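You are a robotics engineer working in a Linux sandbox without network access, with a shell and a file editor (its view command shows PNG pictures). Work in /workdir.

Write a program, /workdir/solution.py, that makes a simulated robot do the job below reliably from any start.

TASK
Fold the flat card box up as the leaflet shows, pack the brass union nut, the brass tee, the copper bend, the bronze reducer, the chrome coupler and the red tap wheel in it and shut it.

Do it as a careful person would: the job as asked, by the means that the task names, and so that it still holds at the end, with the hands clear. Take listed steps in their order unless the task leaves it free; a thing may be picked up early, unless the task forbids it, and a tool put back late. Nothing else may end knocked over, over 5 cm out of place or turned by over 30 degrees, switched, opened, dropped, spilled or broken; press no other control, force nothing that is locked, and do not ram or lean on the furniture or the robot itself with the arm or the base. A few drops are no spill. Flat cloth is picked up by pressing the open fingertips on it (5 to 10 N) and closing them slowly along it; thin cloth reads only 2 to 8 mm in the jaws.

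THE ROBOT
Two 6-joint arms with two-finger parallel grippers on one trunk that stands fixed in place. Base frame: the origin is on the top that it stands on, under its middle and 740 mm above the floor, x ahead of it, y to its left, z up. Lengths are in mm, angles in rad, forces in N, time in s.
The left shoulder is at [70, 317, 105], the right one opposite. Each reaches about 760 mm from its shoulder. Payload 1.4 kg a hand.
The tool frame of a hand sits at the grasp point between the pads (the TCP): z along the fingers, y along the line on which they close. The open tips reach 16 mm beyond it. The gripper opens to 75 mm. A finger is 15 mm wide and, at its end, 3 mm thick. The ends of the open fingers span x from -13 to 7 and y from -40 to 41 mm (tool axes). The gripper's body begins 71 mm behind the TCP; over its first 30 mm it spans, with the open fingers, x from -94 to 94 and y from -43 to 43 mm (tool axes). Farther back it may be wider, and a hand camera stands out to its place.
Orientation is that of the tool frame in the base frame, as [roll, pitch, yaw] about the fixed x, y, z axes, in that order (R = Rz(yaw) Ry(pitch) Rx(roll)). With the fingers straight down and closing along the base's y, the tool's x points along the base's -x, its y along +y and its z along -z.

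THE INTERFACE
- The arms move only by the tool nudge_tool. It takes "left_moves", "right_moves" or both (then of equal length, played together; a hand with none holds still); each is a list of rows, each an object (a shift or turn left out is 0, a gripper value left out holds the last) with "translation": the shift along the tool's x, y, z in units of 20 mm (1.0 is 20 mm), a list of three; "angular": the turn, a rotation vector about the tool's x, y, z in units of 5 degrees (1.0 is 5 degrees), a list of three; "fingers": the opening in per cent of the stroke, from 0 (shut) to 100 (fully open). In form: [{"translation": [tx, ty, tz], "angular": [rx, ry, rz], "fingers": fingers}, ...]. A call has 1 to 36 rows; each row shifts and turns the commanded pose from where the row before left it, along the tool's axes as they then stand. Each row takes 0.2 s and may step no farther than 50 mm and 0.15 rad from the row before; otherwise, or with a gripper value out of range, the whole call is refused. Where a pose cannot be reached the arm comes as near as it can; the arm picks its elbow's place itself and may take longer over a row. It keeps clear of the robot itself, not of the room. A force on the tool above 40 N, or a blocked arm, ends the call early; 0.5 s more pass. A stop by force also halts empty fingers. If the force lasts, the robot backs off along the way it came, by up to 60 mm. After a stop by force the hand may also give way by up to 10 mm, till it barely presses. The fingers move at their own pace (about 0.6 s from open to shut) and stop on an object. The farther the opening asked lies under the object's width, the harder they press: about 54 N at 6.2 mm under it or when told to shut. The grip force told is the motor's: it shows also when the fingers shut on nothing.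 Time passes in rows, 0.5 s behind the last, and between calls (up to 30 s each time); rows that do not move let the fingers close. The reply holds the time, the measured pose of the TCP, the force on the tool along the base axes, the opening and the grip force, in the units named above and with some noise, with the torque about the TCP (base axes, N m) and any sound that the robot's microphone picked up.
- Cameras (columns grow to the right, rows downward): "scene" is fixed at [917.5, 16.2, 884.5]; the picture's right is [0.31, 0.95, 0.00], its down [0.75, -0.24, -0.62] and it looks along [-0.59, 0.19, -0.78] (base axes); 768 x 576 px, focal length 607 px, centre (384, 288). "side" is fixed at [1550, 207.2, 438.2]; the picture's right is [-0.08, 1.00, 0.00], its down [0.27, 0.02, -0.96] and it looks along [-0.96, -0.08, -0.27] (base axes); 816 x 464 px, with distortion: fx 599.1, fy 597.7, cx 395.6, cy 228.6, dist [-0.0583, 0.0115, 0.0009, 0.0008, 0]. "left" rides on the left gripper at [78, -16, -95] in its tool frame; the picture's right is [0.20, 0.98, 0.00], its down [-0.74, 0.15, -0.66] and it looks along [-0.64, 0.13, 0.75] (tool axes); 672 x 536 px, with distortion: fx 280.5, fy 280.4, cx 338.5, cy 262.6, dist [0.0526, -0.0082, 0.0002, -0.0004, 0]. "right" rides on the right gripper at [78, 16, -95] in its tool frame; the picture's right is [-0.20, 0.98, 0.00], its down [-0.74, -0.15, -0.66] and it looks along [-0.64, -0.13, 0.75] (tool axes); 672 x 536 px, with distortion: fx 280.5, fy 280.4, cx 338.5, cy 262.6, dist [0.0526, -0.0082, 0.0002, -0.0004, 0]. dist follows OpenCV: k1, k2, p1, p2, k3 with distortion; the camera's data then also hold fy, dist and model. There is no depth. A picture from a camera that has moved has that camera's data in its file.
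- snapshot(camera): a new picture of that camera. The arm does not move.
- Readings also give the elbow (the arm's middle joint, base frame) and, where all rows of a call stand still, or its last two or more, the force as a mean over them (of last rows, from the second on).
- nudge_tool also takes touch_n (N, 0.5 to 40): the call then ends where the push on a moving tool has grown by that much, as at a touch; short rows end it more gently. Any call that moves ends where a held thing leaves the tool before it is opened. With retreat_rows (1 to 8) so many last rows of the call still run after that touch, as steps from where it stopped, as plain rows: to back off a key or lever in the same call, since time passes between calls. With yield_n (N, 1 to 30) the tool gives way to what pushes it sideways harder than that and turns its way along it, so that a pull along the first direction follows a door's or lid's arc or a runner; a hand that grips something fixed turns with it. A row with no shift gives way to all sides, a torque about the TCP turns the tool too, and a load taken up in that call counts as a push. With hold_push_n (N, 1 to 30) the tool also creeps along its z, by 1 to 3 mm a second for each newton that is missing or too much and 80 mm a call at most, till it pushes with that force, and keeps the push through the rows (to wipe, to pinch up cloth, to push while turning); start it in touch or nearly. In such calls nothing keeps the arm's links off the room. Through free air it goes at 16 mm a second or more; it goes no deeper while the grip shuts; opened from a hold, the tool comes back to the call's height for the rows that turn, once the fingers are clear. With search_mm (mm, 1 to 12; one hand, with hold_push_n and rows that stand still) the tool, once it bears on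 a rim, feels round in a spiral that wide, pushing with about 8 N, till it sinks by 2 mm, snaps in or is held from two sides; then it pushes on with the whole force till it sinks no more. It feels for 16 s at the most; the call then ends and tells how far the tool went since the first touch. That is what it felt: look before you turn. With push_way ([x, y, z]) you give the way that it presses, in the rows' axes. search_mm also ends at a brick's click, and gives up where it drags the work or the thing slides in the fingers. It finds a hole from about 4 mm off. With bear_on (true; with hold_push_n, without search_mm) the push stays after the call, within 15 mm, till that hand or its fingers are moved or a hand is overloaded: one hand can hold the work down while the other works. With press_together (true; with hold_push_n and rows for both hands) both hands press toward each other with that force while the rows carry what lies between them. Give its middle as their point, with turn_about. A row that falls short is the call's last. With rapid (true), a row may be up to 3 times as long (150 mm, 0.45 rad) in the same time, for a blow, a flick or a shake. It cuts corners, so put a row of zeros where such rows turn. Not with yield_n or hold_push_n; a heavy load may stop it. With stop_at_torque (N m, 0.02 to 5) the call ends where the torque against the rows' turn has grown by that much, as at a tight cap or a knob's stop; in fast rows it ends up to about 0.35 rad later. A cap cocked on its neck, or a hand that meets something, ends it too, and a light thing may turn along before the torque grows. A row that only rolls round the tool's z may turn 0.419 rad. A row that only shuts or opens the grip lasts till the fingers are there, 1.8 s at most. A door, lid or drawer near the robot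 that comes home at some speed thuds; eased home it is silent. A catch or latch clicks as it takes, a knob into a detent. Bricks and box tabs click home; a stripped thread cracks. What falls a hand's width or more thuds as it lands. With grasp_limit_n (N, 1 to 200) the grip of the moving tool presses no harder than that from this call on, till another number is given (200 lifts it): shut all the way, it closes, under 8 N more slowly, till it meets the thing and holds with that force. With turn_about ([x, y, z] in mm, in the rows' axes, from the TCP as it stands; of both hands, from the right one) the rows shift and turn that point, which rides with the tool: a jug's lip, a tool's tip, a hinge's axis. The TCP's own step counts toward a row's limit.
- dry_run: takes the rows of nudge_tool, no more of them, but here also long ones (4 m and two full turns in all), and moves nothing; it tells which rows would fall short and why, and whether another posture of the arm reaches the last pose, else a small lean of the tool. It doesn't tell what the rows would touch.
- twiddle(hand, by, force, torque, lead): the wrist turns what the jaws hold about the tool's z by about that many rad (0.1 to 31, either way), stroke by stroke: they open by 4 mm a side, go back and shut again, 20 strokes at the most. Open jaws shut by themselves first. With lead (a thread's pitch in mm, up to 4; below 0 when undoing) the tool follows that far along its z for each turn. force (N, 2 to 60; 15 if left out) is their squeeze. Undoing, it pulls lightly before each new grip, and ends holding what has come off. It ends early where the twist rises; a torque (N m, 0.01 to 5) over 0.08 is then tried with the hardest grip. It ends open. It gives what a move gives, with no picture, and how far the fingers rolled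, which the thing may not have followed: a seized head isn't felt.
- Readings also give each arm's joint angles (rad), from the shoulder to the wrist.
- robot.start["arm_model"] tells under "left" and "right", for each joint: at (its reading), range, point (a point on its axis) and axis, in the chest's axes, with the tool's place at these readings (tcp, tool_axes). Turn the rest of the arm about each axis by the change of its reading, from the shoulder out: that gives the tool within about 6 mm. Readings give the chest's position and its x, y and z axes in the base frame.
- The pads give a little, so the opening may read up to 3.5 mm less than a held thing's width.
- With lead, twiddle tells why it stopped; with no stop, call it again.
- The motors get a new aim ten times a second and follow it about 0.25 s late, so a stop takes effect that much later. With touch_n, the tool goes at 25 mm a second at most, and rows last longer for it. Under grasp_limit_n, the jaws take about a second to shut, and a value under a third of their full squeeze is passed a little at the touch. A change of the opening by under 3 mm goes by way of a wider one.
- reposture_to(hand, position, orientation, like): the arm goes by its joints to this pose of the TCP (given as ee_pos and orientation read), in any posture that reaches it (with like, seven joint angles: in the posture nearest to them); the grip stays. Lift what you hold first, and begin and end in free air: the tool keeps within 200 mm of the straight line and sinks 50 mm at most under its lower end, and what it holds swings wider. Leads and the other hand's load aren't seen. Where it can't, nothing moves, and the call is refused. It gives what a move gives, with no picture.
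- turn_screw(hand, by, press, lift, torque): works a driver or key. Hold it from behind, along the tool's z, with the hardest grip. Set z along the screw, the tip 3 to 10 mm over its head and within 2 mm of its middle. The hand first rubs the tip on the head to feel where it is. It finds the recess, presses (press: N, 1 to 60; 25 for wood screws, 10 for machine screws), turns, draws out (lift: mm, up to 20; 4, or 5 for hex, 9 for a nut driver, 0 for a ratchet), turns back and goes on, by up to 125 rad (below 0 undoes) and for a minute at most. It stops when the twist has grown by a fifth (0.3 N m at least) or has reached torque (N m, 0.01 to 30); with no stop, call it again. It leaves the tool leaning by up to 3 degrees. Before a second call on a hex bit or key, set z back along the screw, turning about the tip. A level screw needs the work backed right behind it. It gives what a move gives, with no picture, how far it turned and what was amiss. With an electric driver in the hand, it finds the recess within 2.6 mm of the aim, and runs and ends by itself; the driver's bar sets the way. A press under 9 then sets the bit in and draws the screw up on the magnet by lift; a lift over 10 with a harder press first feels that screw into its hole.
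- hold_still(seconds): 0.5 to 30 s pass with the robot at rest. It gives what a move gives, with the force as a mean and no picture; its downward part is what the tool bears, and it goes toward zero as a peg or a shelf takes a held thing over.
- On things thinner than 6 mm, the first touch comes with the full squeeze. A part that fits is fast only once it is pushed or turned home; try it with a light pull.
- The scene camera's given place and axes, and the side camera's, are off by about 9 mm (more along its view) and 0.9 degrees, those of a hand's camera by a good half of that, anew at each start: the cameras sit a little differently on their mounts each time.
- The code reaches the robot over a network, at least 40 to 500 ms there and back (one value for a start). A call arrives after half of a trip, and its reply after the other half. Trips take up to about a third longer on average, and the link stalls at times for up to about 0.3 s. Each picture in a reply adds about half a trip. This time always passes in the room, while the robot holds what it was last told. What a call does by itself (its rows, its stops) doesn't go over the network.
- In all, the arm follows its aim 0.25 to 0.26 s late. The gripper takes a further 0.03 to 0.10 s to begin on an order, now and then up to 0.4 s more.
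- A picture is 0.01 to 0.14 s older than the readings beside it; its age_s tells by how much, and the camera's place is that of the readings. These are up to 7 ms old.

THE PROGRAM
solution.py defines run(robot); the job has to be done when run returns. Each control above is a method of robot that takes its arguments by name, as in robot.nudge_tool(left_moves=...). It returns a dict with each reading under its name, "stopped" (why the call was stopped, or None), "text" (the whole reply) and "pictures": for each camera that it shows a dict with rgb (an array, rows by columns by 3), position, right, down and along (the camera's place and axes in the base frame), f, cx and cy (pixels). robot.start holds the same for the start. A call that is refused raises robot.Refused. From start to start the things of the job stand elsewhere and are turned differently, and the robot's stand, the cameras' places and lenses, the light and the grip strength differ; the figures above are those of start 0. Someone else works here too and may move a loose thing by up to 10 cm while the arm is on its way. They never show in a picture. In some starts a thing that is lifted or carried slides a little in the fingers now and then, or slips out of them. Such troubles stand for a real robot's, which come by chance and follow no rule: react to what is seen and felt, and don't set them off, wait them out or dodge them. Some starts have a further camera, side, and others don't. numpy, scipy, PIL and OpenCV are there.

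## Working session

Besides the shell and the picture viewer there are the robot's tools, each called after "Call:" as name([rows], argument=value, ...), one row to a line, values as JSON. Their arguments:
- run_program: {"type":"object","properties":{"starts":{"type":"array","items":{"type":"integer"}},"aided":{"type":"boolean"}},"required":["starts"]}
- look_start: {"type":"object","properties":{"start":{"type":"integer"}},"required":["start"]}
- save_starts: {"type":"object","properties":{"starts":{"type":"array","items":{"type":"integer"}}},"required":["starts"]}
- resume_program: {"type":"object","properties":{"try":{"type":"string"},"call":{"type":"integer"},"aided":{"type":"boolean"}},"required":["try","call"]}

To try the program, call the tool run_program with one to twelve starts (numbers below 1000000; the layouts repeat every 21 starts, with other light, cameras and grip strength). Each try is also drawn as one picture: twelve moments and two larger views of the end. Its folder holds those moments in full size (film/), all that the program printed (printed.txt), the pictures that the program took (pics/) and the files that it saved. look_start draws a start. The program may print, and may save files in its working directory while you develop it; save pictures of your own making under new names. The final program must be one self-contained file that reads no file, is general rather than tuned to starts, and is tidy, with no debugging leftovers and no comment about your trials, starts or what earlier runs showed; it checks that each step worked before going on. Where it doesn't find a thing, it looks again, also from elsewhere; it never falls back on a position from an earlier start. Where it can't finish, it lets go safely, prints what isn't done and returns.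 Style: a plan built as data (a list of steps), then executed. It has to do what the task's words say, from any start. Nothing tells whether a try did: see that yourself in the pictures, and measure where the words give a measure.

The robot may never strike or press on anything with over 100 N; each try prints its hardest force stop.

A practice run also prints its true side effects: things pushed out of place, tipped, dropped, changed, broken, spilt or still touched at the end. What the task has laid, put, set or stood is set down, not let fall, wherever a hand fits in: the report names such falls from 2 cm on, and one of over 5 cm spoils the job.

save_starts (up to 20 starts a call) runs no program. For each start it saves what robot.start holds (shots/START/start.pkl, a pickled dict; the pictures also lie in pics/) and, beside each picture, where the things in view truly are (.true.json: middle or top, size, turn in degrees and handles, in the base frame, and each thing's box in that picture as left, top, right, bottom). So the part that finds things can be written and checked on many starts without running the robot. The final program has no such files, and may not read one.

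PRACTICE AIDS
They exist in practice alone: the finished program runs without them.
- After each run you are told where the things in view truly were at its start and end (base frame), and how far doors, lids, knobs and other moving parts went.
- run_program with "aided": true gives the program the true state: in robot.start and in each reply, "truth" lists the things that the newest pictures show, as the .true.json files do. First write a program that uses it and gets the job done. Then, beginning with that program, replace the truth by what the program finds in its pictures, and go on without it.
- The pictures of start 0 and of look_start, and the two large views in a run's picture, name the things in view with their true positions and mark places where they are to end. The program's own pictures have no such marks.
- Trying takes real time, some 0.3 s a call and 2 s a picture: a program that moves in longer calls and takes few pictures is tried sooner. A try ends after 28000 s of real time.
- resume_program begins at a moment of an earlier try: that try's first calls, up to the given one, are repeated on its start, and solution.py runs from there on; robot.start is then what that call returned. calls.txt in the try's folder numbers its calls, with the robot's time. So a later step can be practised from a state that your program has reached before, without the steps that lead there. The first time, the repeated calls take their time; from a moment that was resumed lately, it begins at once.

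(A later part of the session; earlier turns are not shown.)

```bash
cd /workdir; cp prog_097.py solution.py; for s in 5029 4004 4044 4050 4010 4001 4019; do echo "== $s"; sed -n '/KIND/,$p' runs/098_start$s/dev.txt | cut -c1-190 | head -22; done
```

```text
== 5029
KIND 3 /workdir/runs/098_start5029
  PEEK before drag 253 R [-12.  -62.7   2.4] w10.8 g24 tab [-61.1   4.6] fw=89.7 iw=107.5 wt=70.1 lfe=89.6 rfe=89.6 lbe=97.1 box (-48.8 26.2 2.0) 0 
  !! 257 heard: click, click
  PEEK after drag 262 R [-10.6 -58.   68.5] w30.1 g0 tab [-61.8   3.1] wt=83.0 iw=96.0 fw=89.4 lfe=89.6 lbe=97.1 rbe=96.8 box (-48.8 26.2 2.0) 0 heard: click, click
STEP 14 press its tabs into the slots call 262 t 430 real 748 mem 354
  PEEK before roll 263 R [-10.6 -58.   68.5] w30.1 g0 tab [-61.8   3.1] wt=83.0 iw=96.0 fw=89.4 lfe=89.6 lbe=97.1 rbe=96.8 box (-48.8 26.2 2.0) 0 
  PEEK after roll 267 R [ -8.8 -49.   15.6] w44.2 g0 tab [-61.8   3.1] iw=96.0 fw=89.4 wt=83.0 lfe=89.6 rfe=89.6 lbe=97.1 box (-48.8 26.2 2.0) 0 
  PEEK before drag 277 R [ -5.2 -64.9   2. ] w9.7 g13 tab [-63.   3.] fw=89.5 iw=97.0 wt=83.6 lfe=89.6 rfe=89.6 lbe=97.0 box (-48.8 26.2 2.0) 0 
  PEEK after drag 286 R [-10.  -60.1  67.7] w30.1 g0 tab [-61.8   2.8] wt=86.0 iw=93.1 fw=89.3 lfe=89.6 lbe=97.0 rbe=96.7 box (-48.1 25.5 2.0) 0 
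Not yet done: press its tabs into the slots.
  PEEK before roll 291 R [-10.5 -62.3  66.9] w30.1 g0 tab [-61.8   2.2] wt=90.6 iw=88.5 fw=89.3 lfe=89.6 lbe=97.0 rbe=96.7 box (-48.1 25.5 2.0) 0 
  PEEK after roll 295 R [ -7.4 -49.5  16.2] w44.2 g0 tab [-61.8   2.2] iw=88.6 fw=89.3 wt=90.5 lfe=89.6 rfe=89.6 lbe=97.0 box (-48.1 25.5 2.0) 0 
  PEEK before drag 305 R [ -7.  -65.    1.9] w9.9 g12 tab [-63.    2.2] fw=89.4 iw=90.2 wt=90.4 lfe=89.6 rfe=89.6 lbe=97.0 box (-48.8 24.8 2.0) 0 
  PEEK after drag 314 R [-10.  -60.1  68.9] w30.1 g0 tab [-61.8   2.4] wt=89.5 iw=89.6 fw=89.3 lfe=89.6 lbe=97.0 rbe=96.7 box (-48.8 24.8 2.0) 0 
Not yet done: press its tabs into the slots.
  PEEK before roll 319 R [ -9.6 -59.7  66.4] w30.1 g0 tab [-61.8   2.2] wt=91.0 iw=88.1 fw=89.3 lfe=89.6 lbe=97.0 rbe=96.7 box (-48.8 24.8 2.0) 0 
  PEEK after roll 323 R [ -8.3 -49.9  16.8] w44.2 g0 tab [-61.8   2.2] iw=88.1 fw=89.3 wt=91.0 lfe=89.6 rfe=89.6 lbe=97.0 box (-48.8 24.8 2.0) 0 
  PEEK before drag 333 R [ -6.  -65.7   2.1] w9.7 g14 tab [-63.    2.2] fw=89.4 iw=89.8 wt=90.8 lfe=89.6 rfe=89.6 lbe=97.0 box (-48.8 24.8 2.0) 0 
  PEEK after drag 342 R [ -9.6 -58.1  65.8] w30.1 g0 tab [-61.8   2.3] wt=89.8 iw=89.3 fw=89.3 lfe=89.6 lbe=96.9 rbe=96.6 box (-48.8 24.8 2.0) 0 
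Not yet done: press its tabs into the slots.
  PEEK before roll 347 R [-10.1 -62.5  68.2] w30.1 g0 tab [-61.8   2.1] wt=91.5 iw=87.6 fw=89.4 lfe=89.6 lbe=96.9 rbe=96.6 box (-48.8 24.8 2.0) 0 
  PEEK after roll 351 R [ -8.9 -50.7  15.8] w44.2 g0 tab [-61.8   2.1] iw=87.7 fw=89.3 wt=91.4 lfe=89.6 rfe=89.6 lbe=96.9 box (-48.8 24.8 2.0) 0 
== 4004
KIND 0 /workdir/runs/098_start4004
STEP 14 press its tabs into the slots call 264 t 432 real 751 mem 355
  PEEK before drag 265 R [ -9.9 -63.5   2.4] w9.5 g25 tab [-63.    4.4] fw=89.9 iw=109.3 wt=70.8 lfe=89.6 rfe=89.6 lbe=97.6 box (-44.6 29.1 -0.0) 0 
  PEEK after sabotage 272 R [ -9.  -69.3  69.7] w30.4 g2 tab [-20.9  38. ] wt=46.9 iw=59.1 bw=-3.3 fw=91.1 lid=11.4 lfe=104.1 lbe=97.5 rfe=107.1 box (-43.9 4.3 1.0) 8 
Not yet done: press its tabs into the slots.
  PEEK before roll 277 R [ -8.3 -62.7  68.3] w29.9 g0 tab [-56.3  58.5] bw=-17.4 lid=11.4 iw=60.4 wt=48.9 fw=49.3 lbe=97.4 lfe=79.8 rbe=96.3 box (-45.3 2.9 1.0) 6 
  PEEK after roll 281 R [ -3.2 -73.   42. ] w43.6 g0 tab [-18.8  44.8] iw=53.6 wt=42.6 bw=-13.5 fw=92.2 lid=8.6 lfe=110.2 rfe=116.9 lbe=97.4 box (-44.6 2.2 1.0) 5 
Trouble in the step 'press its tabs into the slots': the inner wall does not go down.
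  PEEK before roll 300 R [ -6.2 -78.8  93.9] w26.6 g10 tab [-44.9   9.6] fw=87.8 iw=87.1 wt=68.4 bw=-6.0 lid=31.9 lfe=89.4 rfe=89.4 lbe=97.2 box (-43.9 -2.8 -0.0) 26 
  PEEK after roll 304 R [ -4.8 -51.1  37.2] w43.3 g0 tab [-24.9  38.8] lid=14.5 iw=59.3 bw=-25.7 wt=50.8 fw=85.9 lfe=115.5 ls=91.0 lbe=97.1 box (-43.9 -14.1 -0.0) 11 
  PEEK before drag 314 R [ -6.4 -59.8  -1.6] w8.8 g0 tab [-54.   56.5] lid=13.7 bw=-24.1 iw=60.5 fw=50.8 lfe=81.6 wt=51.0 ls=82.8 rfe=85.8 box (-43.2 -14.8 -0.0) 10 
  PEEK after drag 323 R [-10.  -59.2  66.1] w29.7 g0 tab [-54.1  56.6] lid=11.1 bw=-19.8 iw=60.4 fw=50.8 wt=51.0 lfe=81.6 ls=82.7 lbe=97.1 box (-43.2 -16.2 -0.0) 9 
Not yet done: press its tabs into the slots.
  PEEK before roll 328 R [ -8.8 -60.7  66.3] w29.7 g0 tab [-54.2  56.6] lid=11.1 bw=-19.7 iw=60.4 fw=50.7 wt=51.0 lfe=81.6 lbe=97.1 ls=82.7 box (-43.2 -16.2 -0.0) 9 
  PEEK after roll 332 R [ -8.8 -49.6  15.6] w43.8 g0 tab [-53.6  56.9] lid=11.1 bw=-19.8 iw=58.4 fw=51.3 lfe=85.0 ls=81.3 wt=52.3 lbe=97.1 box (-43.2 -16.2 -0.0) 9 
  PEEK before drag 342 R [ -6.2 -59.9  -1.7] w7.3 g0 tab [-53.9  57.1] lid=13.2 bw=-23.4 iw=58.4 fw=51.0 lfe=84.7 wt=52.2 ls=81.3 rfe=87.6 box (-43.9 -15.5 -0.0) 10 
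  PEEK after drag 351 R [-10.5 -59.   65.6] w30.1 g0 tab [-53.9  57.1] lid=11.1 bw=-19.8 iw=58.4 fw=51.0 wt=52.2 lfe=84.6 ls=81.2 lbe=97.1 box (-43.9 -16.9 -0.0) 9 
Not yet done: press its tabs into the slots.
FAILED the step 'press its tabs into the slots' does not work
END 15 call 361 t 600 real 1034 mem 355
  PEEK end 362 R [-256.5 -297.2  165.7] w60.3 g0 tab [-54.2  57.2] lfe=84.2 ls=81.2 wt=52.2 iw=58.4 fw=50.7 box (-43.2 -16.2 -0.0) 9 
== 4044
KIND 0 /workdir/runs/098_start4044
STEP 14 press its tabs into the slots call 268 t 466 real 751 mem 354
  PEEK before drag 269 R [-11.6 -63.7   1.7] w9.5 g16 tab [-63.    4.4] fw=89.9 iw=109.6 wt=70.5 lfe=89.6 rfe=89.6 rbe=96.3 box (-54.5 26.2 -1.0) 0 
  PEEK after sabotage 276 R [ -9.1 -67.5  67.7] w30.4 g2 tab [-20.5  40.6] wt=46.5 iw=56.4 bw=-6.4 fw=90.8 lid=12.4 lfe=109.5 lbe=97.7 rbe=96.1 box (-53.8 4.3 -0.0) 6 
Not yet done: press its tabs into the slots.
  PEEK before roll 281 R [-10.6 -65.3  68.5] w30.1 g0 tab [-66.4  59.1] bw=-17.9 lid=11.8 iw=58.4 wt=52.1 fw=38.5 lfe=75.4 lbe=97.7 rbe=96.1 box (-53.8 4.3 -0.0) 6 
  PEEK after roll 285 R [ -2.3 -70.4  41.3] w44.3 g2 tab [-26.3  50.2] iw=42.7 bw=-27.9 wt=56.1 fw=81.8 lid=18.0 lfe=104.7 rfe=112.7 lbe=97.7 box (-53.8 7.1 -0.0) 10 
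  PEEK before drag 300 R [-10.4 -56.9  -1.9] w7.1 g0 tab [-41.2  12.4] iw=82.3 bw=-20.9 fw=86.8 wt=67.5 lid=13.1 lfe=89.3 rfe=89.3 ls=88.5 box (-54.5 0.8 -0.0) 8 
  PEEK after drag 309 R [ -9.9 -59.4  68. ] w29.9 g0 tab [-63.7  58.2] bw=-19.7 lid=12.4 iw=58.7 fw=40.7 lfe=81.7 wt=52.9 lbe=97.7 rbe=96.1 box (-54.5 0.8 -0.0) 7 
Not yet done: press its tabs into the slots.
  PEEK before roll 314 R [-11.5 -65.1  68.9] w29.9 g0 tab [-65.4  57.5] bw=-19.5 lid=12.2 iw=59.4 lfe=79.9 fw=38.4 wt=53.5 lbe=97.7 rbe=96.1 box (-54.5 0.8 -0.0) 7 
  PEEK after roll 318 R [ -3.5 -62.3  42.7] w43.9 g1 tab [-29.2  47.8] iw=48.5 bw=-27.8 wt=56.5 fw=78.4 lid=17.5 lfe=120.7 rfe=124.0 lbe=97.6 box (-54.5 2.2 -0.0) 10 
  PEEK before drag 333 R [ -6.7 -64.4  -3.3] w8.2 g0 tab [-61.8  55.9] bw=-24.4 fw=41.3 iw=60.1 lid=15.1 wt=54.7 lfe=85.2 rfe=87.2 lbe=97.6 box (-55.2 -1.3 -0.0) 9 
  PEEK after drag 342 R [-10.  -59.9  67.1] w30.3 g0 tab [-64.8  56.9] bw=-19.8 lid=12.2 iw=59.7 lfe=81.9 fw=38.6 wt=54.1 lbe=97.6 rbe=96.0 box (-54.5 -2.0 -0.0) 8 
Not yet done: press its tabs into the slots.
  PEEK before roll 347 R [ -9.4 -66.   68.9] w30.3 g0 tab [-65.3  57.4] bw=-19.6 lid=12.1 iw=59.5 fw=38.4 lfe=80.0 wt=53.6 lbe=97.6 rbe=96.0 box (-55.2 -1.3 -0.0) 8 
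  PEEK after roll 351 R [ -3.1 -63.6  41. ] w44.4 g1 tab [-30.1  47.1] iw=49.9 bw=-28.3 wt=56.8 fw=77.4 lid=17.6 lfe=122.2 rfe=125.7 lbe=97.6 box (-55.2 0.1 -0.0) 11 
  PEEK before drag 366 R [ -7.4 -64.9  -3.5] w8.9 g0 tab [-61.8  55.9] bw=-24.3 fw=41.3 iw=60.1 lid=15.0 wt=54.7 lfe=85.1 rfe=87.3 ls=80.4 box (-55.2 -2.8 -0.0) 9 
  PEEK after drag 375 R [ -9.2 -58.8  67. ] w29.8 g0 tab [-64.8  56.9] bw=-19.8 lid=12.2 iw=59.7 lfe=82.0 fw=38.6 lbe=97.6 wt=54.1 rbe=96.0 box (-55.2 -2.8 -0.0) 8 
Not yet done: press its tabs into the slots.
FAILED the step 'press its tabs into the slots' does not work
END 15 call 385 t 684 real 1081 mem 354
== 4050
KIND 0 /workdir/runs/098_start4050
STEP 14 press its tabs into the slots call 255 t 424 real 701 mem 352
  PEEK before drag 256 R [-10.5 -66.9   2.7] w9.2 g28 tab [-63.    4.4] fw=89.9 iw=108.9 bw=-1.8 wt=71.3 lfe=89.6 rfe=89.6 lbe=97.3 box (-49.5 25.5 -0.0) 1 
  PEEK after sabotage 263 R [-10.1 -70.3  70. ] w30.4 g1 tab [-21.7  35.7] wt=49.0 iw=60.2 bw=-2.6 fw=90.9 lid=11.8 lfe=106.0 lbe=97.2 rfe=100.0 box (-47.4 2.2 2.0) 9 
Not yet done: press its tabs into the slots.
  PEEK before roll 268 R [ -9.3 -63.9  68.9] w30.1 g0 tab [-66.4  59.1] bw=-17.5 lid=11.6 iw=58.9 fw=38.5 lfe=76.9 wt=51.6 lbe=97.1 rbe=96.1 box (-47.4 2.2 1.0) 6 
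  PEEK after roll 272 R [  0.1 -69.4  42.6] w44.4 g1 tab [-23.9  47.9] iw=43.5 bw=-29.9 wt=55.4 fw=84.7 lid=18.9 lfe=123.7 rfe=119.4 lbe=97.1 box (-48.1 4.3 1.0) 11 
  PEEK before drag 287 R [ -7.4 -63.7  -2.2] w8.3 g0 tab [-60.7  55.8] bw=-23.0 fw=42.5 iw=59.8 lid=14.3 wt=54.9 lfe=85.9 rfe=85.3 lbe=97.1 box (-48.8 -0.6 1.0) 9 
  PEEK after drag 296 R [-10.  -59.8  68.2] w30.4 g0 tab [-64.2  56.2] bw=-18.6 lid=11.7 iw=60.0 lbe=97.1 lfe=83.6 fw=38.8 wt=54.8 rbe=96.0 box (-48.8 -2.0 -0.0) 7 
Not yet done: press its tabs into the slots.
  PEEK before roll 301 R [ -9.4 -64.4  69.5] w30.4 g0 tab [-65.6  57.4] bw=-18.2 lid=11.5 iw=59.3 lbe=97.1 lfe=80.9 fw=38.0 wt=53.9 rbe=96.0 box (-48.8 -2.0 -0.0) 7 
  PEEK after roll 305 R [ -1.3 -60.7  43.6] w44.4 g0 tab [-31.3  47.2] bw=-26.8 iw=51.9 wt=56.0 lid=16.6 fw=76.0 lfe=122.4 rfe=120.7 lbe=97.1 box (-48.8 -0.6 -0.0) 10 
  PEEK before drag 320 R [ -4.2 -62.2  -1.5] w7.4 g0 tab [-65.4  57.7] bw=-22.0 fw=38.4 lid=13.3 iw=59.0 wt=53.7 lfe=76.3 rfe=76.2 lbe=97.0 box (-50.2 -4.9 -0.0) 9 
  PEEK after drag 329 R [ -9.3 -59.3  68.6] w29.4 g0 tab [-65.3  57.8] bw=-19.0 lid=11.5 iw=58.8 lbe=97.0 fw=38.6 lfe=76.4 wt=53.7 rbe=96.0 box (-50.2 -4.9 -0.0) 8 
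Not yet done: press its tabs into the slots.
  PEEK before roll 334 R [ -9.4 -63.8  71. ] w29.4 g0 tab [-65.9  57.8] bw=-18.8 lid=11.4 iw=58.8 lbe=97.0 fw=38.0 lfe=76.2 wt=53.7 rbe=96.0 box (-50.2 -4.9 -0.0) 7 
  PEEK after roll 338 R [ -1.3 -54.4  43. ] w44.4 g0 tab [-28.3  43.4] bw=-25.0 iw=53.9 wt=55.3 lid=15.2 fw=80.2 lfe=125.3 lbe=97.0 rfe=124.1 box (-50.2 -3.5 -0.0) 10 
  PEEK before drag 348 R [ -8.3 -64.1  -2.1] w7.6 g0 tab [-58.3  55.9] bw=-23.6 fw=45.2 iw=59.5 lid=14.3 wt=54.5 lfe=86.3 rfe=85.8 lbe=97.0 box (-49.5 -4.2 -0.0) 9 
  PEEK after drag 357 R [ -8.5 -59.6  70.7] w29.9 g0 tab [-61.   56.3] bw=-18.9 lid=11.5 iw=59.6 lbe=97.0 fw=42.4 wt=54.4 lfe=84.4 rbe=95.9 box (-50.2 -4.9 -0.0) 7 
Not yet done: press its tabs into the slots.
FAILED the step 'press its tabs into the slots' does not work
END 15 call 367 t 626 real 1029 mem 352
== 4010
KIND 0 /workdir/runs/098_start4010
STEP 14 press its tabs into the slots call 260 t 506 real 839 mem 346
  PEEK before drag 261 R [-12.3 -64.2   2. ] w9.5 g22 tab [-63.    4.4] fw=89.9 iw=109.1 wt=71.1 lfe=89.6 rfe=89.6 rbe=98.3 box (-36.1 29.1 4.0) 0 
  PEEK after sabotage 268 R [-10.  -67.7  70.1] w30.3 g2 tab [-20.9  37.9] wt=47.9 iw=58.3 bw=-8.1 fw=91.0 lid=14.8 lfe=95.3 lbe=98.8 rfe=95.3 box (-31.2 7.1 5.0) 7 
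Not yet done: press its tabs into the slots.
  PEEK before roll 273 R [ -9.8 -62.6  69.6] w29.9 g0 tab [-65.9  58.4] bw=-18.7 lid=12.6 iw=59.3 lfe=83.8 fw=38.5 wt=52.3 lbe=98.8 rbe=98.2 box (-31.2 7.1 5.0) 6 
  PEEK after roll 277 R [  0.7 -72.6  43.3] w44.2 g1 tab [-27.4  50.6] iw=43.3 bw=-28.8 wt=56.3 fw=80.4 lid=18.8 lfe=103.6 rfe=114.2 lbe=98.7 box (-31.9 7.9 5.0) 10 
Trouble in the step 'press its tabs into the slots': the inner wall does not go down.
Trouble in the step 'press its tabs into the slots': the blank does not come to the table's edge.
  PEEK before roll 370 R [-276.8 -279.5  175.7] w75.1 g0  lid=9.5 rbe=97.9 lbe=98.4 rs=83.0 ls=83.1 box (-43.9 18.5 -0.0) 0 
  PEEK after roll 374 R [ -8.9 -48.7  31. ] w44.2 g0 tab [-28.1  33.7] iw=66.1 wt=52.7 fw=84.1 lfe=88.7 lid=9.5 rfe=105.4 rbe=97.9 box (-43.9 18.5 -0.0) 0 
Trouble in the step 'press its tabs into the slots': the inner wall is wedged between the jaws.
FAILED the step 'press its tabs into the slots' does not work
END 15 call 390 t 788 real 1228 mem 355
  PEEK end 391 R [-274.7 -278.2  170.4] w59.8 g0 tab [-59.3  65.4] lfe=83.7 wt=36.4 iw=62.7 ls=80.4 fw=51.1 box (-44.6 20.6 -0.0) 2 
== 4001
KIND 0 /workdir/runs/098_start4001
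STEP 14 press its tabs into the slots call 252 t 428 real 692 mem 353
  PEEK before drag 253 R [-11.  -62.4   2.6] w10.4 g25 tab [-61.6   4.6] fw=89.8 iw=108.5 wt=69.8 lfe=89.6 rfe=89.6 lbe=98.0 box (-45.3 25.5 1.0) 0 
  !! 258 stopped in row 2 (right hand): the held thing left the tool; the commanded pose is now the measured one
  PEEK after sabotage 264 R [ -8.8 -63.3  69.7] w38.9 g41 tab [-45.7  48. ] fw=66.0 iw=113.6 bw=6.7 wt=1.6 lfe=100.0 lid=14.7 rfe=100.8 lbe=97.7 box (-43.2 5.0 2.0) 21 
Not yet done: press its tabs into the slots.
  PEEK before roll 269 R [-81.6 -14.   71.1] w42.0 g50 tab [-43.3  42.3] fw=69.9 iw=120.7 lbe=124.5 lfe=90.9 bw=23.8 rfe=88.3 box (-87.0 17.8 -62.0) 29 
  PEEK after roll 273 R [ -7.5 -49.2  16.6] w43.8 g0 tab [-83.3  65.8] lbe=98.2 lfe=82.4 fw=32.1 iw=70.6 wt=25.9 ls=65.3 box (-7.1 -12.7 -27.0) 0 
  PEEK before drag 283 R [ -5.2 -63.4   2.2] w7.5 g0 tab [-83.2  67.3] fw=33.6 lbe=98.2 lfe=82.3 iw=69.7 wt=24.3 ls=65.3 box (-7.8 -13.4 -27.0) 0 
  PEEK after drag 292 R [ -9.9 -56.6  66.4] w30.2 g0 tab [-83.1  67.3] lbe=98.2 iw=69.7 lfe=82.3 fw=33.7 wt=24.3 ls=65.3 box (-8.5 -12.7 -27.0) 0 
Not yet done: press its tabs into the slots.
  PEEK before roll 297 R [-10.4 -65.1  67.8] w30.2 g0 tab [-95.1  67.9] lbe=98.2 iw=65.8 lfe=68.4 fw=27.7 wt=21.1 lid=6.9 box (-8.5 -12.7 -27.0) 0 
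  PEEK after roll 301 R [ -8.1 -49.3  15. ] w44.1 g0 tab [-85.7  64.9] lbe=98.2 lfe=82.4 fw=29.5 iw=70.8 wt=26.3 ls=66.8 box (-8.5 -12.7 -27.0) 0 
Trouble in the step 'press its tabs into the slots': the inner wall does not go down.
Trouble in the step 'press its tabs into the slots': the blank does not come to the table's edge.
FAILED the step 'press its tabs into the slots' does not work
END 15 call 389 t 690 real 1097 mem 353
  PEEK end 391 R [-249.5 -335.9  167.8] w60.0 g0  rbe=95.4 lfe=90.9 wt=26.5 lid=4.1 box (-46.7 72.2 -3.0) 0 
== 4019
KIND 0 /workdir/runs/098_start4019
STEP 14 press its tabs into the slots call 253 t 389 real 657 mem 356
  PEEK before roll 259 R [-267.5 -299.6  169. ] w59.7 g0  rbe=96.0 lbe=96.8 rs=75.5 ls=65.6 box (-37.5 30.5 -0.0) 0 
  PEEK after roll 263 R [ -5.9 -49.3  17.2] w43.5 g0 tab [-165.4    0.3] lfe=79.4 rfe=80.8 rbe=96.0 box (-37.5 30.5 -0.0) 0 
  PEEK before drag 273 R [ -4.2 -62.8   2.4] w8.7 g0 tab [-165.4   -1.4] fw=-1.7 lfe=79.4 rfe=80.8 rbe=96.0 box (-37.5 30.5 -0.0) 0 
  PEEK after sabotage 281 R [-10.  -56.4  67.6] w29.8 g0  lfe=79.4 rbe=96.0 lbe=96.8 rfe=80.8 box (-37.5 30.5 -0.0) 0 
Not yet done: press its tabs into the slots.
  PEEK before roll 287 R [ -9.9 -64.6  70.3] w29.8 g0  rbe=96.0 lfe=77.8 lbe=96.8 rfe=80.8 box (-37.5 30.5 -0.0) 0 
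  PEEK after roll 292 R [ -7.  -49.4  16.7] w43.7 g0  lfe=77.8 rfe=80.8 rbe=95.9 lbe=96.8 box (-36.8 29.8 -0.0) 0 
  PEEK before drag 302 R [ -4.4 -63.7   1.8] w8.3 g0 tab [-165.4   -1.5] fw=-1.8 lfe=77.8 rfe=80.7 rbe=95.9 box (-36.8 29.8 -0.0) 0 
  PEEK after drag 312 R [ -7.8 -55.   68.8] w29.6 g0  rbe=95.9 lfe=77.8 fw=-1.7 lbe=96.7 rfe=80.7 box (-36.8 29.8 -0.0) 0 
Not yet done: press its tabs into the slots.
  PEEK before roll 318 R [ -7.1 -64.6  68.1] w29.6 g0  rbe=95.9 fw=-1.7 lfe=77.0 lbe=96.7 rfe=80.7 box (-36.8 29.8 -0.0) 0 
  PEEK after roll 323 R [ -6.3 -49.5  17.5] w44.5 g0  fw=-1.7 lfe=77.0 rfe=80.7 rbe=95.9 lbe=96.7 box (-36.8 29.8 -0.0) 0 
  PEEK before drag 333 R [ -5.2 -62.3   2.6] w7.5 g0 tab [-165.4   -1.5] fw=-1.8 lfe=77.0 rfe=80.7 rbe=95.9 box (-36.8 29.8 -0.0) 0 
  PEEK after drag 343 R [ -7.8 -56.6  69.4] w29.8 g0  rbe=95.9 lfe=77.0 fw=-1.7 lbe=96.7 rfe=80.7 box (-36.8 29.8 -0.0) 0 
Not yet done: press its tabs into the slots.
  PEEK before roll 349 R [ -7.7 -65.6  68.6] w29.8 g0  rbe=95.9 fw=-1.7 lfe=76.2 lbe=96.7 rfe=80.7 box (-36.8 29.8 -0.0) 0 
  PEEK after roll 354 R [ -6.2 -49.5  16.1] w43.7 g0  fw=-1.7 lfe=76.2 rfe=80.7 rbe=95.9 lbe=96.7 box (-36.8 29.8 -0.0) 0 
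  PEEK before drag 364 R [ -3.5 -62.5   2.1] w7.3 g0 tab [-165.4   -1.4] fw=-1.7 rfe=80.7 lfe=76.2 rbe=95.8 box (-36.8 29.8 -0.0) 0 
  PEEK after drag 374 R [ -6.8 -56.3  69.8] w29.6 g0  rbe=95.8 fw=-1.7 lfe=76.2 lbe=96.7 rfe=80.6 box (-36.8 28.4 -0.0) 0 
Not yet done: press its tabs into the slots.
```

```bash
cd /workdir; sed -n '1,/KIND/p' runs/098_start4019/dev.txt | cut -c1-220 | tail -50; cat mont.py; cat rr.py
```

```text
STEP 0 find the box call 0 t 0 real 0 mem 106
STEP 1 slide it to the table's edge call 32 t 42 real 77 mem 266
STEP 2 measure the arms against it call 53 t 77 real 139 mem 266
STEP 3 raise the left side call 98 t 141 real 257 mem 356
Trouble in the step 'raise the left side': the right hand is stuck.
  CHECK True ls 68/65.3
STEP 4 raise the right side call 117 t 178 real 320 mem 356
  CHECK True rs 78/75.2
STEP 5 fold in the right back ear call 136 t 207 real 358 mem 356
  CHECK True rs 70/68.3 rbe 94/96.2
STEP 6 fold in the right front ear call 155 t 236 real 401 mem 356
  CHECK True rs 72/70.2 rfe 82/80.9
STEP 7 set the right side upright call 173 t 259 real 437 mem 356
  CHECK True rs 74/75.6
STEP 8 fold in the left back ear call 177 t 268 real 455 mem 356
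  CHECK True ls 50/52.3 lbe 96/97.0
STEP 9 fold in the left front ear call 203 t 305 real 521 mem 356
  CHECK True ls 50/57.7 lfe 80/79.5
STEP 10 set the left side upright call 219 t 326 real 555 mem 356
  CHECK False ls 68/65.6
Not yet done: set the left side upright.
  CHECK False ls 68/65.6
Not yet done: set the left side upright.
  CHECK False ls 68/65.6
Not yet done: set the left side upright.
  CHECK False ls 68/65.6
Not yet done: set the left side upright.
FAILED the step 'set the left side upright' does not work
END 11 call 253 t 389 real 657 mem 356
KIND 0 /workdir/runs/098_start4019
import cv2, numpy as np, sys, glob
def mont(ims,cols,out,w=None):
    if w: ims=[cv2.resize(i,(w,int(w*i.shape[0]/i.shape[1])),interpolation=cv2.INTER_AREA) for i in ims]
    h=max(i.shape[0] for i in ims); w=max(i.shape[1] for i in ims)
    rows=(len(ims)+cols-1)//cols; M=np.zeros((rows*h,cols*w,3),np.uint8)
    for k,i in enumerate(ims): M[k//cols*h:k//cols*h+i.shape[0],k%cols*w:k%cols*w+i.shape[1]]=i
    cv2.imwrite(out,M)
if __name__=='__main__':
    cols,w=int(sys.argv[1]),int(sys.argv[2]); ims=[]
    for f in sys.argv[3:]:
        i=cv2.imread(f); cv2.putText(i,f.split('/')[-1][:-4],(5,22),0,0.7,(0,255,255),2); ims.append(i)
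    mont(ims,cols,'/workdir/v/a.png',w)
"hand records of a run between two calls"
import pickle,numpy as np,sys,glob
from prog import *
np.set_printoptions(precision=1,suppress=True)
L,R=pickle.load(open(sorted(glob.glob('/workdir/runs/'+sys.argv[1]+'*/log.pkl'),key=len)[0],'rb'))
lo,hi=(int(sys.argv[2]),int(sys.argv[3])) if len(sys.argv)>3 else (0,9999)
for r in R:
    if lo<=r['call']<=hi: print(r['call'],r['h'][0],r['at'][:3,3],r['aim'][:3,3],r['push'],r['F'],'w%.1f'%r['w'],'t%.0f'%r['t'])
```

```bash
cd /workdir; python3 rr.py 098_start4019 98 117; echo; python3 rr.py 098_start4004 90 125 | head -22; grep -h "CHECK" runs/09[2348]_*/dev.txt | awk '$3=="ls" && NF==4 {print $4}' | tr '\n' ' '; echo; grep -h "CHECK" runs/09[2348]_*/dev.txt | awk '$3=="rs" && NF==4 {print $4}' | tr '\n' ' '; grep -l "stuck" runs/0[89]*/dev.txt runs/0[89]*/printed.txt
```

```text
99 l [10.7 10.9 64.5] [14.9 10.  68. ] [0. 0. 0.] [0.7 0.6 0.5] w0.0 t150
102 l [12.2 17.3 -0.3] [14.9 10.   3. ] [  0.   0. -23.] [ 0.9 -0.7 25.1] w0.0 t154
103 r [-162.9  -61.7   55. ] [-162.5  -62.9   52.9] [0. 0. 0.] [-1.  -1.4  1.7] w38.1 t156
104 r [-111.7  -59.4   -3.1] [-112.5  -58.    -2.1] [0. 0. 0.] [-1.4  0.7 -0.3] w38.1 t158
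105 r [-99.4 -59.5  31.9] [-100.4  -53.3   30.2] [2.8 0.  2.8] [-2.8 -0.  -4.2] w38.4 t161
106 r [-99.7 -59.3  31.6] [-100.4  -53.3   30.2] [2.8 0.  2.8] [-1.8 -0.2 -5.5] w38.4 t162
107 r [-87.1 -56.9  30.2] [-91.2 -49.6  31.4] [5.8 1.  0.6] [-7.7 -3.  -3.1] w38.4 t164
108 r [-78.6 -50.5  27.4] [-81.4 -45.9  29.5] [5.7 1.8 1.2] [-8.9 -1.3 -2.4] w38.4 t165
109 r [-65.  -45.3  31.9] [-72.1 -45.   31.4] [6.6 2.4 1.1] [-7.1 -2.2 -0.5] w38.4 t166
110 r [-47.2 -40.5  38.1] [-64.6 -45.   30.7] [6.2 2.2 0.6] [-5.7  0.1  0.8] w38.2 t167
111 r [-23.1 -42.9  36.8] [-58.6 -45.   28.6] [ 5.   1.3 -1.8] [-2.1  0.2 -1.1] w38.1 t168
112 l [ 9.8 12.8  6.1] [11.6 17.7 -0.7] [0. 0. 0.] [ 0.8 -2.3  3.8] w0.0 t170
113 l [ 33.9  34.3 100.2] [ 33.   34.1 100. ] [0. 0. 0.] [-1.6  1.5 -2.3] w0.0 t172
114 r [-20.2 -41.3  36.7] [-22.5 -43.1  36.2] [0. 0. 0.] [-2.8 -0.2  0. ] w54.1 t173
115 r [-32.9 -39.2 103.1] [-33.3 -39.1 100. ] [0. 0. 0.] [-0.4 -0.3 -1.6] w54.1 t175
116 r [-152.5    1.7   95.1] [-150.1    0.    95. ] [0. 0. 0.] [1.3 0.  1.2] w54.1 t178

90 r [-20.   16.6  79.7] [-20.7  16.8  79.9] [0. 0. 0.] [-1.2  1.1 -0.5] w74.6 t127
93 r [-19.6   2.2  80.3] [-20.3   2.1  79.9] [0. 0. 0.] [3.3 0.6 0.4] w74.6 t133
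96 r [-240.  -308.2  168.6] [-241.6 -306.7  169.9] [0. 0. 0.] [-0.7  0.8 -1.4] w74.6 t139
98 l [15.  12.2 65. ] [14.9 10.  68. ] [0. 0. 0.] [0.1 0.1 1.2] w0.0 t148
101 l [14.8 16.8 -0.7] [14.9 10.   3. ] [  0.   0. -23.] [ 1.6  0.8 27.2] w0.0 t151
102 r [-162.7  -64.1   53.8] [-162.4  -63.    52.9] [0. 0. 0.] [-2.2 -1.7  1.3] w37.4 t154
103 r [-111.7  -59.3   -1.6] [-112.4  -58.1   -2.1] [0. 0. 0.] [-3.1  0.6 -0.3] w37.4 t156
104 r [-98.2 -59.7  31.8] [-100.3  -53.4   30.2] [ 2.8 -0.   2.8] [-3.2 -2.2 -8. ] w38.1 t159
105 r [-97.9 -59.9  32.3] [-100.3  -53.4   30.2] [ 2.8 -0.   2.8] [-2.5 -2.  -6.5] w38.1 t160
106 r [-87.7 -58.8  31. ] [-91.  -49.7  31.3] [3.9 0.9 2. ] [-5.9 -2.1 -1.9] w38.1 t161
107 r [-78.1 -49.2  29. ] [-81.4 -46.   29.4] [4.5 2.1 1.7] [-6.8 -2.4 -2.3] w37.8 t163
108 r [-69.8 -48.7  29.7] [-72.1 -45.   31.3] [5.4 2.5 0.9] [-8.  -2.3 -1.8] w38.1 t164
109 r [-59.  -43.5  32.9] [-64.6 -45.   30.6] [5.6 2.7 0.6] [-6.1 -0.6  0.3] w37.8 t164
110 r [-47.4 -39.5  33.3] [-58.5 -45.   28.6] [ 5.4  2.4 -0.8] [-7.9 -1.   1.8] w38.1 t166
111 r [-47.2 -39.5  31.8] [-54.6 -45.   25.6] [ 4.1  1.4 -2.6] [-6.2 -0.9  3.9] w37.8 t166
112 r [-46.5 -40.7  30.9] [-54.6 -45.   25.6] [ 3.7  0.6 -4.4] [-3.8  0.4  6.8] w37.6 t167
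114 r [-91.  -43.   75.7] [-91.6 -43.   74.3] [0. 0. 0.] [-0.   0.4 -2. ] w37.4 t172
115 r [-151.7    0.2   94.4] [-150.     0.    94.9] [0. 0. 0.] [-1.  -0.9 -0.8] w37.4 t175
117 l [12.3 11.9 76.3] [13.4 11.9 72.9] [0. 0. 0.] [-0.1 -0.2 -1.8] w0.0 t178
118 l [150.9   0.5  95.7] [149.9   0.1  94.9] [0. 0. 0.] [-0.1  0.6 -0.7] w0.0 t181
119 r [-16.8   9.2  63.8] [-14.9  10.   68. ] [0. 0. 0.] [0.8 1.5 0.9] w0.0 t184
122 r [-25.5  12.3  -5.6] [-14.9  10.    3. ] [  0.   0. -23.] [-0.6 -0.4 25.7] w0.0 t188
82/79.3 78/76.5 80/78.0 78/75.8 80/78.1 80/78.5 80/78.5 80/78.7 80/79.2 78/78.1 80/78.3 80/78.7 80/79.0 78/77.3 80/77.3 78/75.7 80/77.7 80/78.0 80/78.2 80/77.8 82/82.0 80/78.3 80/78.7 78/75.6 80/79.0 78/76.5 82/80.0 78/78.1 82/79.8 80/78.6 80/77.9 78/76.5 80/78.3 78/76.2 78/77.9 78/76.8 82/81.2 80/78.4 80/78.2 80/77.7 82/80.1 78/74.5 80/79.0 78/77.1 80/78.6 78/77.5 82/79.9 76/76.5 78/77.5 76/75.0 80/77.7 78/75.4 80/78.8 80/77.3 82/78.8 78/76.5 80/78.8 78/78.4 80/80.1 78/78.4 82/79.6 80/77.3 68/65.3 68/65.6 68/65.6 68/65.6 68/65.6 80/78.3 76/76.3 80/76.7 78/76.1 80/77.6 80/77.2 
80/77.1 80/76.4 80/77.0 80/76.1 80/76.5 78/75.0 80/77.9 78/75.4 80/77.9 78/74.6 80/77.3 82/77.5 80/77.1 80/76.4 80/77.6 82/78.0 80/76.6 80/77.0 80/77.4 80/76.0 80/77.8 78/78.2 80/77.0 80/77.4 78/75.9 80/76.3 82/78.1 80/76.8 80/77.7 80/78.1 80/76.8 78/74.8 80/77.3 82/77.7 80/77.5 80/77.9 80/78.0 80/77.6 80/76.3 78/76.0 80/77.2 80/76.1 80/77.5 80/77.1 80/77.0 80/76.6 80/77.1 80/77.5 80/76.4 78/75.8 80/76.9 80/77.3 80/76.9 78/75.2 80/77.0 80/76.6 80/76.8 78/73.8 82/78.2 80/76.4 80/77.2 80/77.6 78/75.2 74/75.6 80/77.1 78/74.4 80/78.3 80/78.7 80/76.0 78/74.0 runs/088_start2024/dev.txt
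runs/098_start4019/dev.txt
runs/095_start5010/printed.txt
```

```bash
cd /workdir; sed -n '/^def at_edge/,/^def measure_arms/p' src/f_blank.py | head -110; grep -n "^def \|^[A-Z_]* =" src/f_blank.py; grep -A12 "stuck" runs/088_start2024/dev.txt | cut -c1-150 | grep -v "find_\|view" | head; cat runs/095_start5010/printed.txt | head -5; python3 rr.py 098_start4010 288 370 | grep " r " | head -40
```

```text
def at_edge(rig, slack=1.0):
    miss = inv(rig.table @ AT_EDGE) @ rig.box
    return abs(miss[0, 3]) < 12 * slack and abs(miss[1, 3]) < 5 * slack and abs(yaw_of(miss)) < 2.5 * slack


def bring_to_edge(rig):
    """Slide the blank till its front hangs over the table's edge, where fingers get under it."""
    for _ in range(7):
        if at_edge(rig):
            return
        slide(rig, rig.table @ AT_EDGE)
        rig.box, quality = find_box([rig.view(hand) for hand in HANDS], rig.box, rig.angles, 56, 12)
        if quality < 0.25:
            for hand in HANDS:
                park(rig, hand)
            search_from_afar(rig)
    raise Failed("the blank does not come to the table's edge")


def measured(rig):
    """Whether the arms have been measured against the blank where it now lies."""
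    return rig.table is not None and np.allclose(rig.placements[-1], rig.box)


def measure_arms(rig):
4:FIRST_LOOKS = [(140, 0, 0, 15), (110, 5, -60, 20), (50, 10, 0, 5), (110, 40, 40, 22)]
5:CLOSER_LOOKS = [(120, 0, 0, 15), (80, 0, 65, 30), (80, 0, -65, 30), (80, 0, 0, 35), (80, -65, 0, 12), (80, 65, 0, 12)]
6:AT_EDGE = planar(-55, 29, 0)
7:PARKING = {"left": (20, 330), "right": (-25, 330)}
10:def looking_at(target, R, height):
16:def bearing_from(rig, hand, point):
21:def park(rig, hand, width=75):
27:def search_from_afar(rig):
35:def sight_blank(rig, hand, goal):
48:def sight_from_afar(rig):
57:def take_sightings(rig, looks):
83:def survey(rig, middle):
96:def find_blank(rig):
110:def slide(rig, goal):
143:def at_edge(rig, slack=1.0):
148:def bring_to_edge(rig):
162:def measured(rig):
167:def measure_arms(rig):
Trouble in the step 'raise the right side': the left hand is stuck.
  CHECK False rs 0/0.1
Trouble in the step 'raise the left side': the right hand is stuck.
The box is folded, packed and shut.
289 r [ -9.7 -52.5  -0.4] [ -9.6 -53.5  -2.9] [0. 0. 0.] [-4.3 -0.1  1.3] w23.1 t567
290 r [-10.4 -60.2  97.2] [ -8.8 -59.6  99.9] [0. 0. 0.] [0.4 1.1 0.1] w23.1 t569
296 r [-29.1  11.2  37.6] [-30.   10.   37.9] [0. 0. 0.] [ 3.4 -1.6  1.6] w0.0 t577
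297 r [-31.    9.6   4.2] [-30.   10.    2.9] [ 0.  0. -4.] [-1.1  1.   8.3] w0.0 t579
298 r [-50.4  54.5   6.1] [-58.3  62.4   2.9] [-0.9  1.6 -4. ] [ 3.9 -3.3  4.7] w0.0 t581
299 r [-58.3  59.6  89.1] [-58.3  62.4  87.9] [0. 0. 0.] [-0.4 -0.6 -0.8] w0.0 t583
303 r [-276.1 -267.8  172.4] [-275.8 -266.8  169.9] [0. 0. 0.] [-1.2  0.1  0.3] w75.1 t591
306 r [-30.7  11.6  36.2] [-30.   10.   37.9] [0. 0. 0.] [-2.8  0.1  0.5] w0.0 t600
307 r [-32.7  11.7   4.8] [-30.   10.    2.9] [ 0.  0. -4.] [ 1.7 -0.6  8.7] w0.0 t602
308 r [-35.1  31.    5.7] [-37.4  39.7   2.9] [-0.4  1.7 -4. ] [ 3.9 -4.7  6.6] w0.0 t603
309 r [-37.   34.7  90.6] [-37.4  39.7  87.9] [0. 0. 0.] [-0.2  0.1 -2. ] w0.0 t606
313 r [-276.2 -275.6  175. ] [-273.3 -274.6  169.9] [0. 0. 0.] [ 0.6 -1.8  0.2] w75.1 t614
316 r [-31.   11.6  37.6] [-30.   10.   37.9] [0. 0. 0.] [ 1.3 -0.1  0.6] w0.0 t622
317 r [-32.3  11.5   5. ] [-30.   10.    2.9] [ 0.  0. -4.] [1.5 0.2 7.5] w0.0 t624
318 r [-33.3  23.5   5.9] [-35.6  30.8   2.9] [-0.5  1.7 -4. ] [ 3.7 -3.9  4.1] w0.0 t626
319 r [-35.7  27.1  89.5] [-35.6  30.8  87.9] [0. 0. 0.] [-1.1 -0.2 -1.7] w0.0 t628
323 r [-274.5 -280.   173.3] [-271.6 -278.8  169.9] [0. 0. 0.] [-1.4  0.7 -2.6] w74.8 t636
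326 r [-32.   13.1  37.8] [-30.   10.   37.9] [0. 0. 0.] [1.2 0.7 0.9] w0.0 t645
327 r [-31.7  10.4   4.9] [-30.   10.    2.9] [ 0.  0. -4.] [2.  0.7 8.3] w0.0 t647
328 r [-32.6  18.1   5.9] [-35.2  26.1   2.9] [-0.5  1.7 -4. ] [ 3.4 -3.1  5.1] w0.0 t648
329 r [-34.1  22.8  90.3] [-35.2  26.1  87.9] [0. 0. 0.] [-2.   0.2 -0.9] w0.0 t651
333 r [-274.2 -280.9  174.1] [-270.9 -279.4  169.9] [0. 0. 0.] [ 1.3 -1.9  2. ] w74.8 t659
336 r [-31.6  10.8  35. ] [-30.   10.   37.9] [0. 0. 0.] [ 1.3 -0.4  2.1] w0.0 t668
337 r [-32.3  11.4   4.5] [-30.   10.    2.9] [ 0.  0. -4.] [ 1.8 -0.3 10.1] w0.0 t670
338 r [-32.7  17.6   6.4] [-35.2  25.5   2.9] [-0.6  1.7 -4. ] [ 2.4 -3.5  5.5] w0.0 t671
339 r [-35.4  21.3  90.1] [-35.2  25.5  87.9] [0. 0. 0.] [-0.5 -0.2 -2.3] w0.0 t674
343 r [-274.3 -282.9  173. ] [-270.1 -281.9  169.9] [0. 0. 0.] [-0.1  1.1 -2. ] w74.8 t682
346 r [-31.8  11.9  37.3] [-30.   10.   37.9] [0. 0. 0.] [1.  0.3 1. ] w0.0 t691
347 r [-33.5  12.2   4.8] [-30.   10.    2.9] [ 0.  0. -4.] [ 0.7 -1.1  8.6] w0.0 t693
348 r [-34.   16.8   5.8] [-34.6  24.    2.9] [-0.6  1.7 -4. ] [ 1.8 -3.1  5.9] w0.0 t694
349 r [-35.7  20.4  89.5] [-34.6  24.   87.9] [0. 0. 0.] [ 0.5 -0.4 -1.4] w0.0 t697
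353 r [-271.9 -283.   173.3] [-268.4 -281.6  169.9] [0. 0. 0.] [ 0.6 -0.2 -1.1] w75.1 t705
356 r [-31.6   9.5  37.9] [-30.   10.   37.9] [0. 0. 0.] [1.8 0.4 0.9] w0.0 t714
357 r [-32.4  10.1   5.1] [-30.   10.    2.9] [ 0.  0. -4.] [ 1.  -0.9  7.9] w0.0 t716
358 r [-33.7  15.    6. ] [-35.3  23.5   2.9] [-0.7  1.7 -4. ] [ 2.4 -3.4  4.8] w0.0 t717
359 r [-34.7  20.6  88.7] [-35.3  23.5  87.9] [0. 0. 0.] [-0.4 -0.6 -0.8] w0.0 t720
363 r [-274.7 -282.7  175.7] [-270.2 -282.6  169.9] [0. 0. 0.] [ 1.  -1.2  0.2] w75.1 t728
```

```bash
cd /workdir; ls runs/097_start5029/pics | grep png | tail -22 | tr '\n' ' '; cat runs/097_start5029/printed.txt | cut -c1-200
```

```text
110_scene.png 113_left.png 114_right.png 132_right.png 137_left.png 138_right.png 157_left.png 178_left.png 197_left.png 202_left.png 206_left.png 207_right.png 228_right.png 245_right.png 250_right.png 260_right.png 278_right.png 280_right.png 313_right.png 332_right.png 350_right.png 368_right.png Not yet done: press its tabs into the slots.
Not yet done: press its tabs into the slots.
Not yet done: press its tabs into the slots.
Not yet done: press its tabs into the slots.
Stopped, as the step 'press its tabs into the slots' does not work. Not done: press its tabs into the slots; raise the back wall and the lid; fold in the right wing; fold in the left wing; fold in the
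```

```bash
cd /workdir; sed -n 110,141p src/f_blank.py; python3 mont.py 3 560 runs/097_start5029/pics/280_right.png runs/097_start5029/pics/313_right.png runs/097_start5029/pics/332_right.png
```

```text
def slide(rig, goal):
    """Press two shut hands on the card and draw it toward a frame, as far as the table bears them."""
    move = inv(rig.box) @ goal

    def spot(hand, place, share=0):
        point = apply(blend(np.eye(4), move, share), [*place, CARD])
        return pose(point, upright(bearing_from(rig, hand, point), 4))

    def borne(hand, place):
        """The largest share of the move that leaves a hand over the table; the card lags behind the hands."""
        return max((share for share in np.arange(0.05, 1.3, 0.05)
                    if (inv(rig.table) @ rig.box @ spot(hand, place, share))[1, 3] > 15), default=0)

    def merit(place):
        arm = rig.arms["right"]
        room = rig.robot_gap("right", arm.balls(arm.solve(rig.box @ spot("right", place))[0], 0))
        return min(room, 14) + 10 * borne("right", place)

    flat = not rig.angles
    places = {"left": (118, 50) if flat else (70, 200)}
    rig.travel("left", shift(z=35) @ spot("left", places["left"]), 0)
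    places["right"] = max([(-118, 50), (-118, 15), (-118, -20), (-115, -55)], key=merit) if flat else (-30, 10)
    rig.travel("right", shift(z=35) @ spot("right", places["right"]), 0)
    share = min(borne(*item) for item in places.items())
    starts, ends = ({hand: spot(hand, places[hand], t) for hand in HANDS} for t in (0, share))
    press = -4 * UP
    pulls = {hand: press + 1.8 * unit((ends[hand] - starts[hand])[:3, 3]) for hand in HANDS}
    rig.move(step=15, **{h: [shift(z=3) @ starts[h], (starts[h], press)] for h in HANDS})
    rig.move(step=12, **{h: [(starts[h], pulls[h]), (ends[h], pulls[h])] for h in HANDS})
    rig.move(step=15, **{h: [ends[h], shift(z=85) @ ends[h]] for h in HANDS})
    rig.box = rig.box @ blend(np.eye(4), move, 0.7 * share)
```

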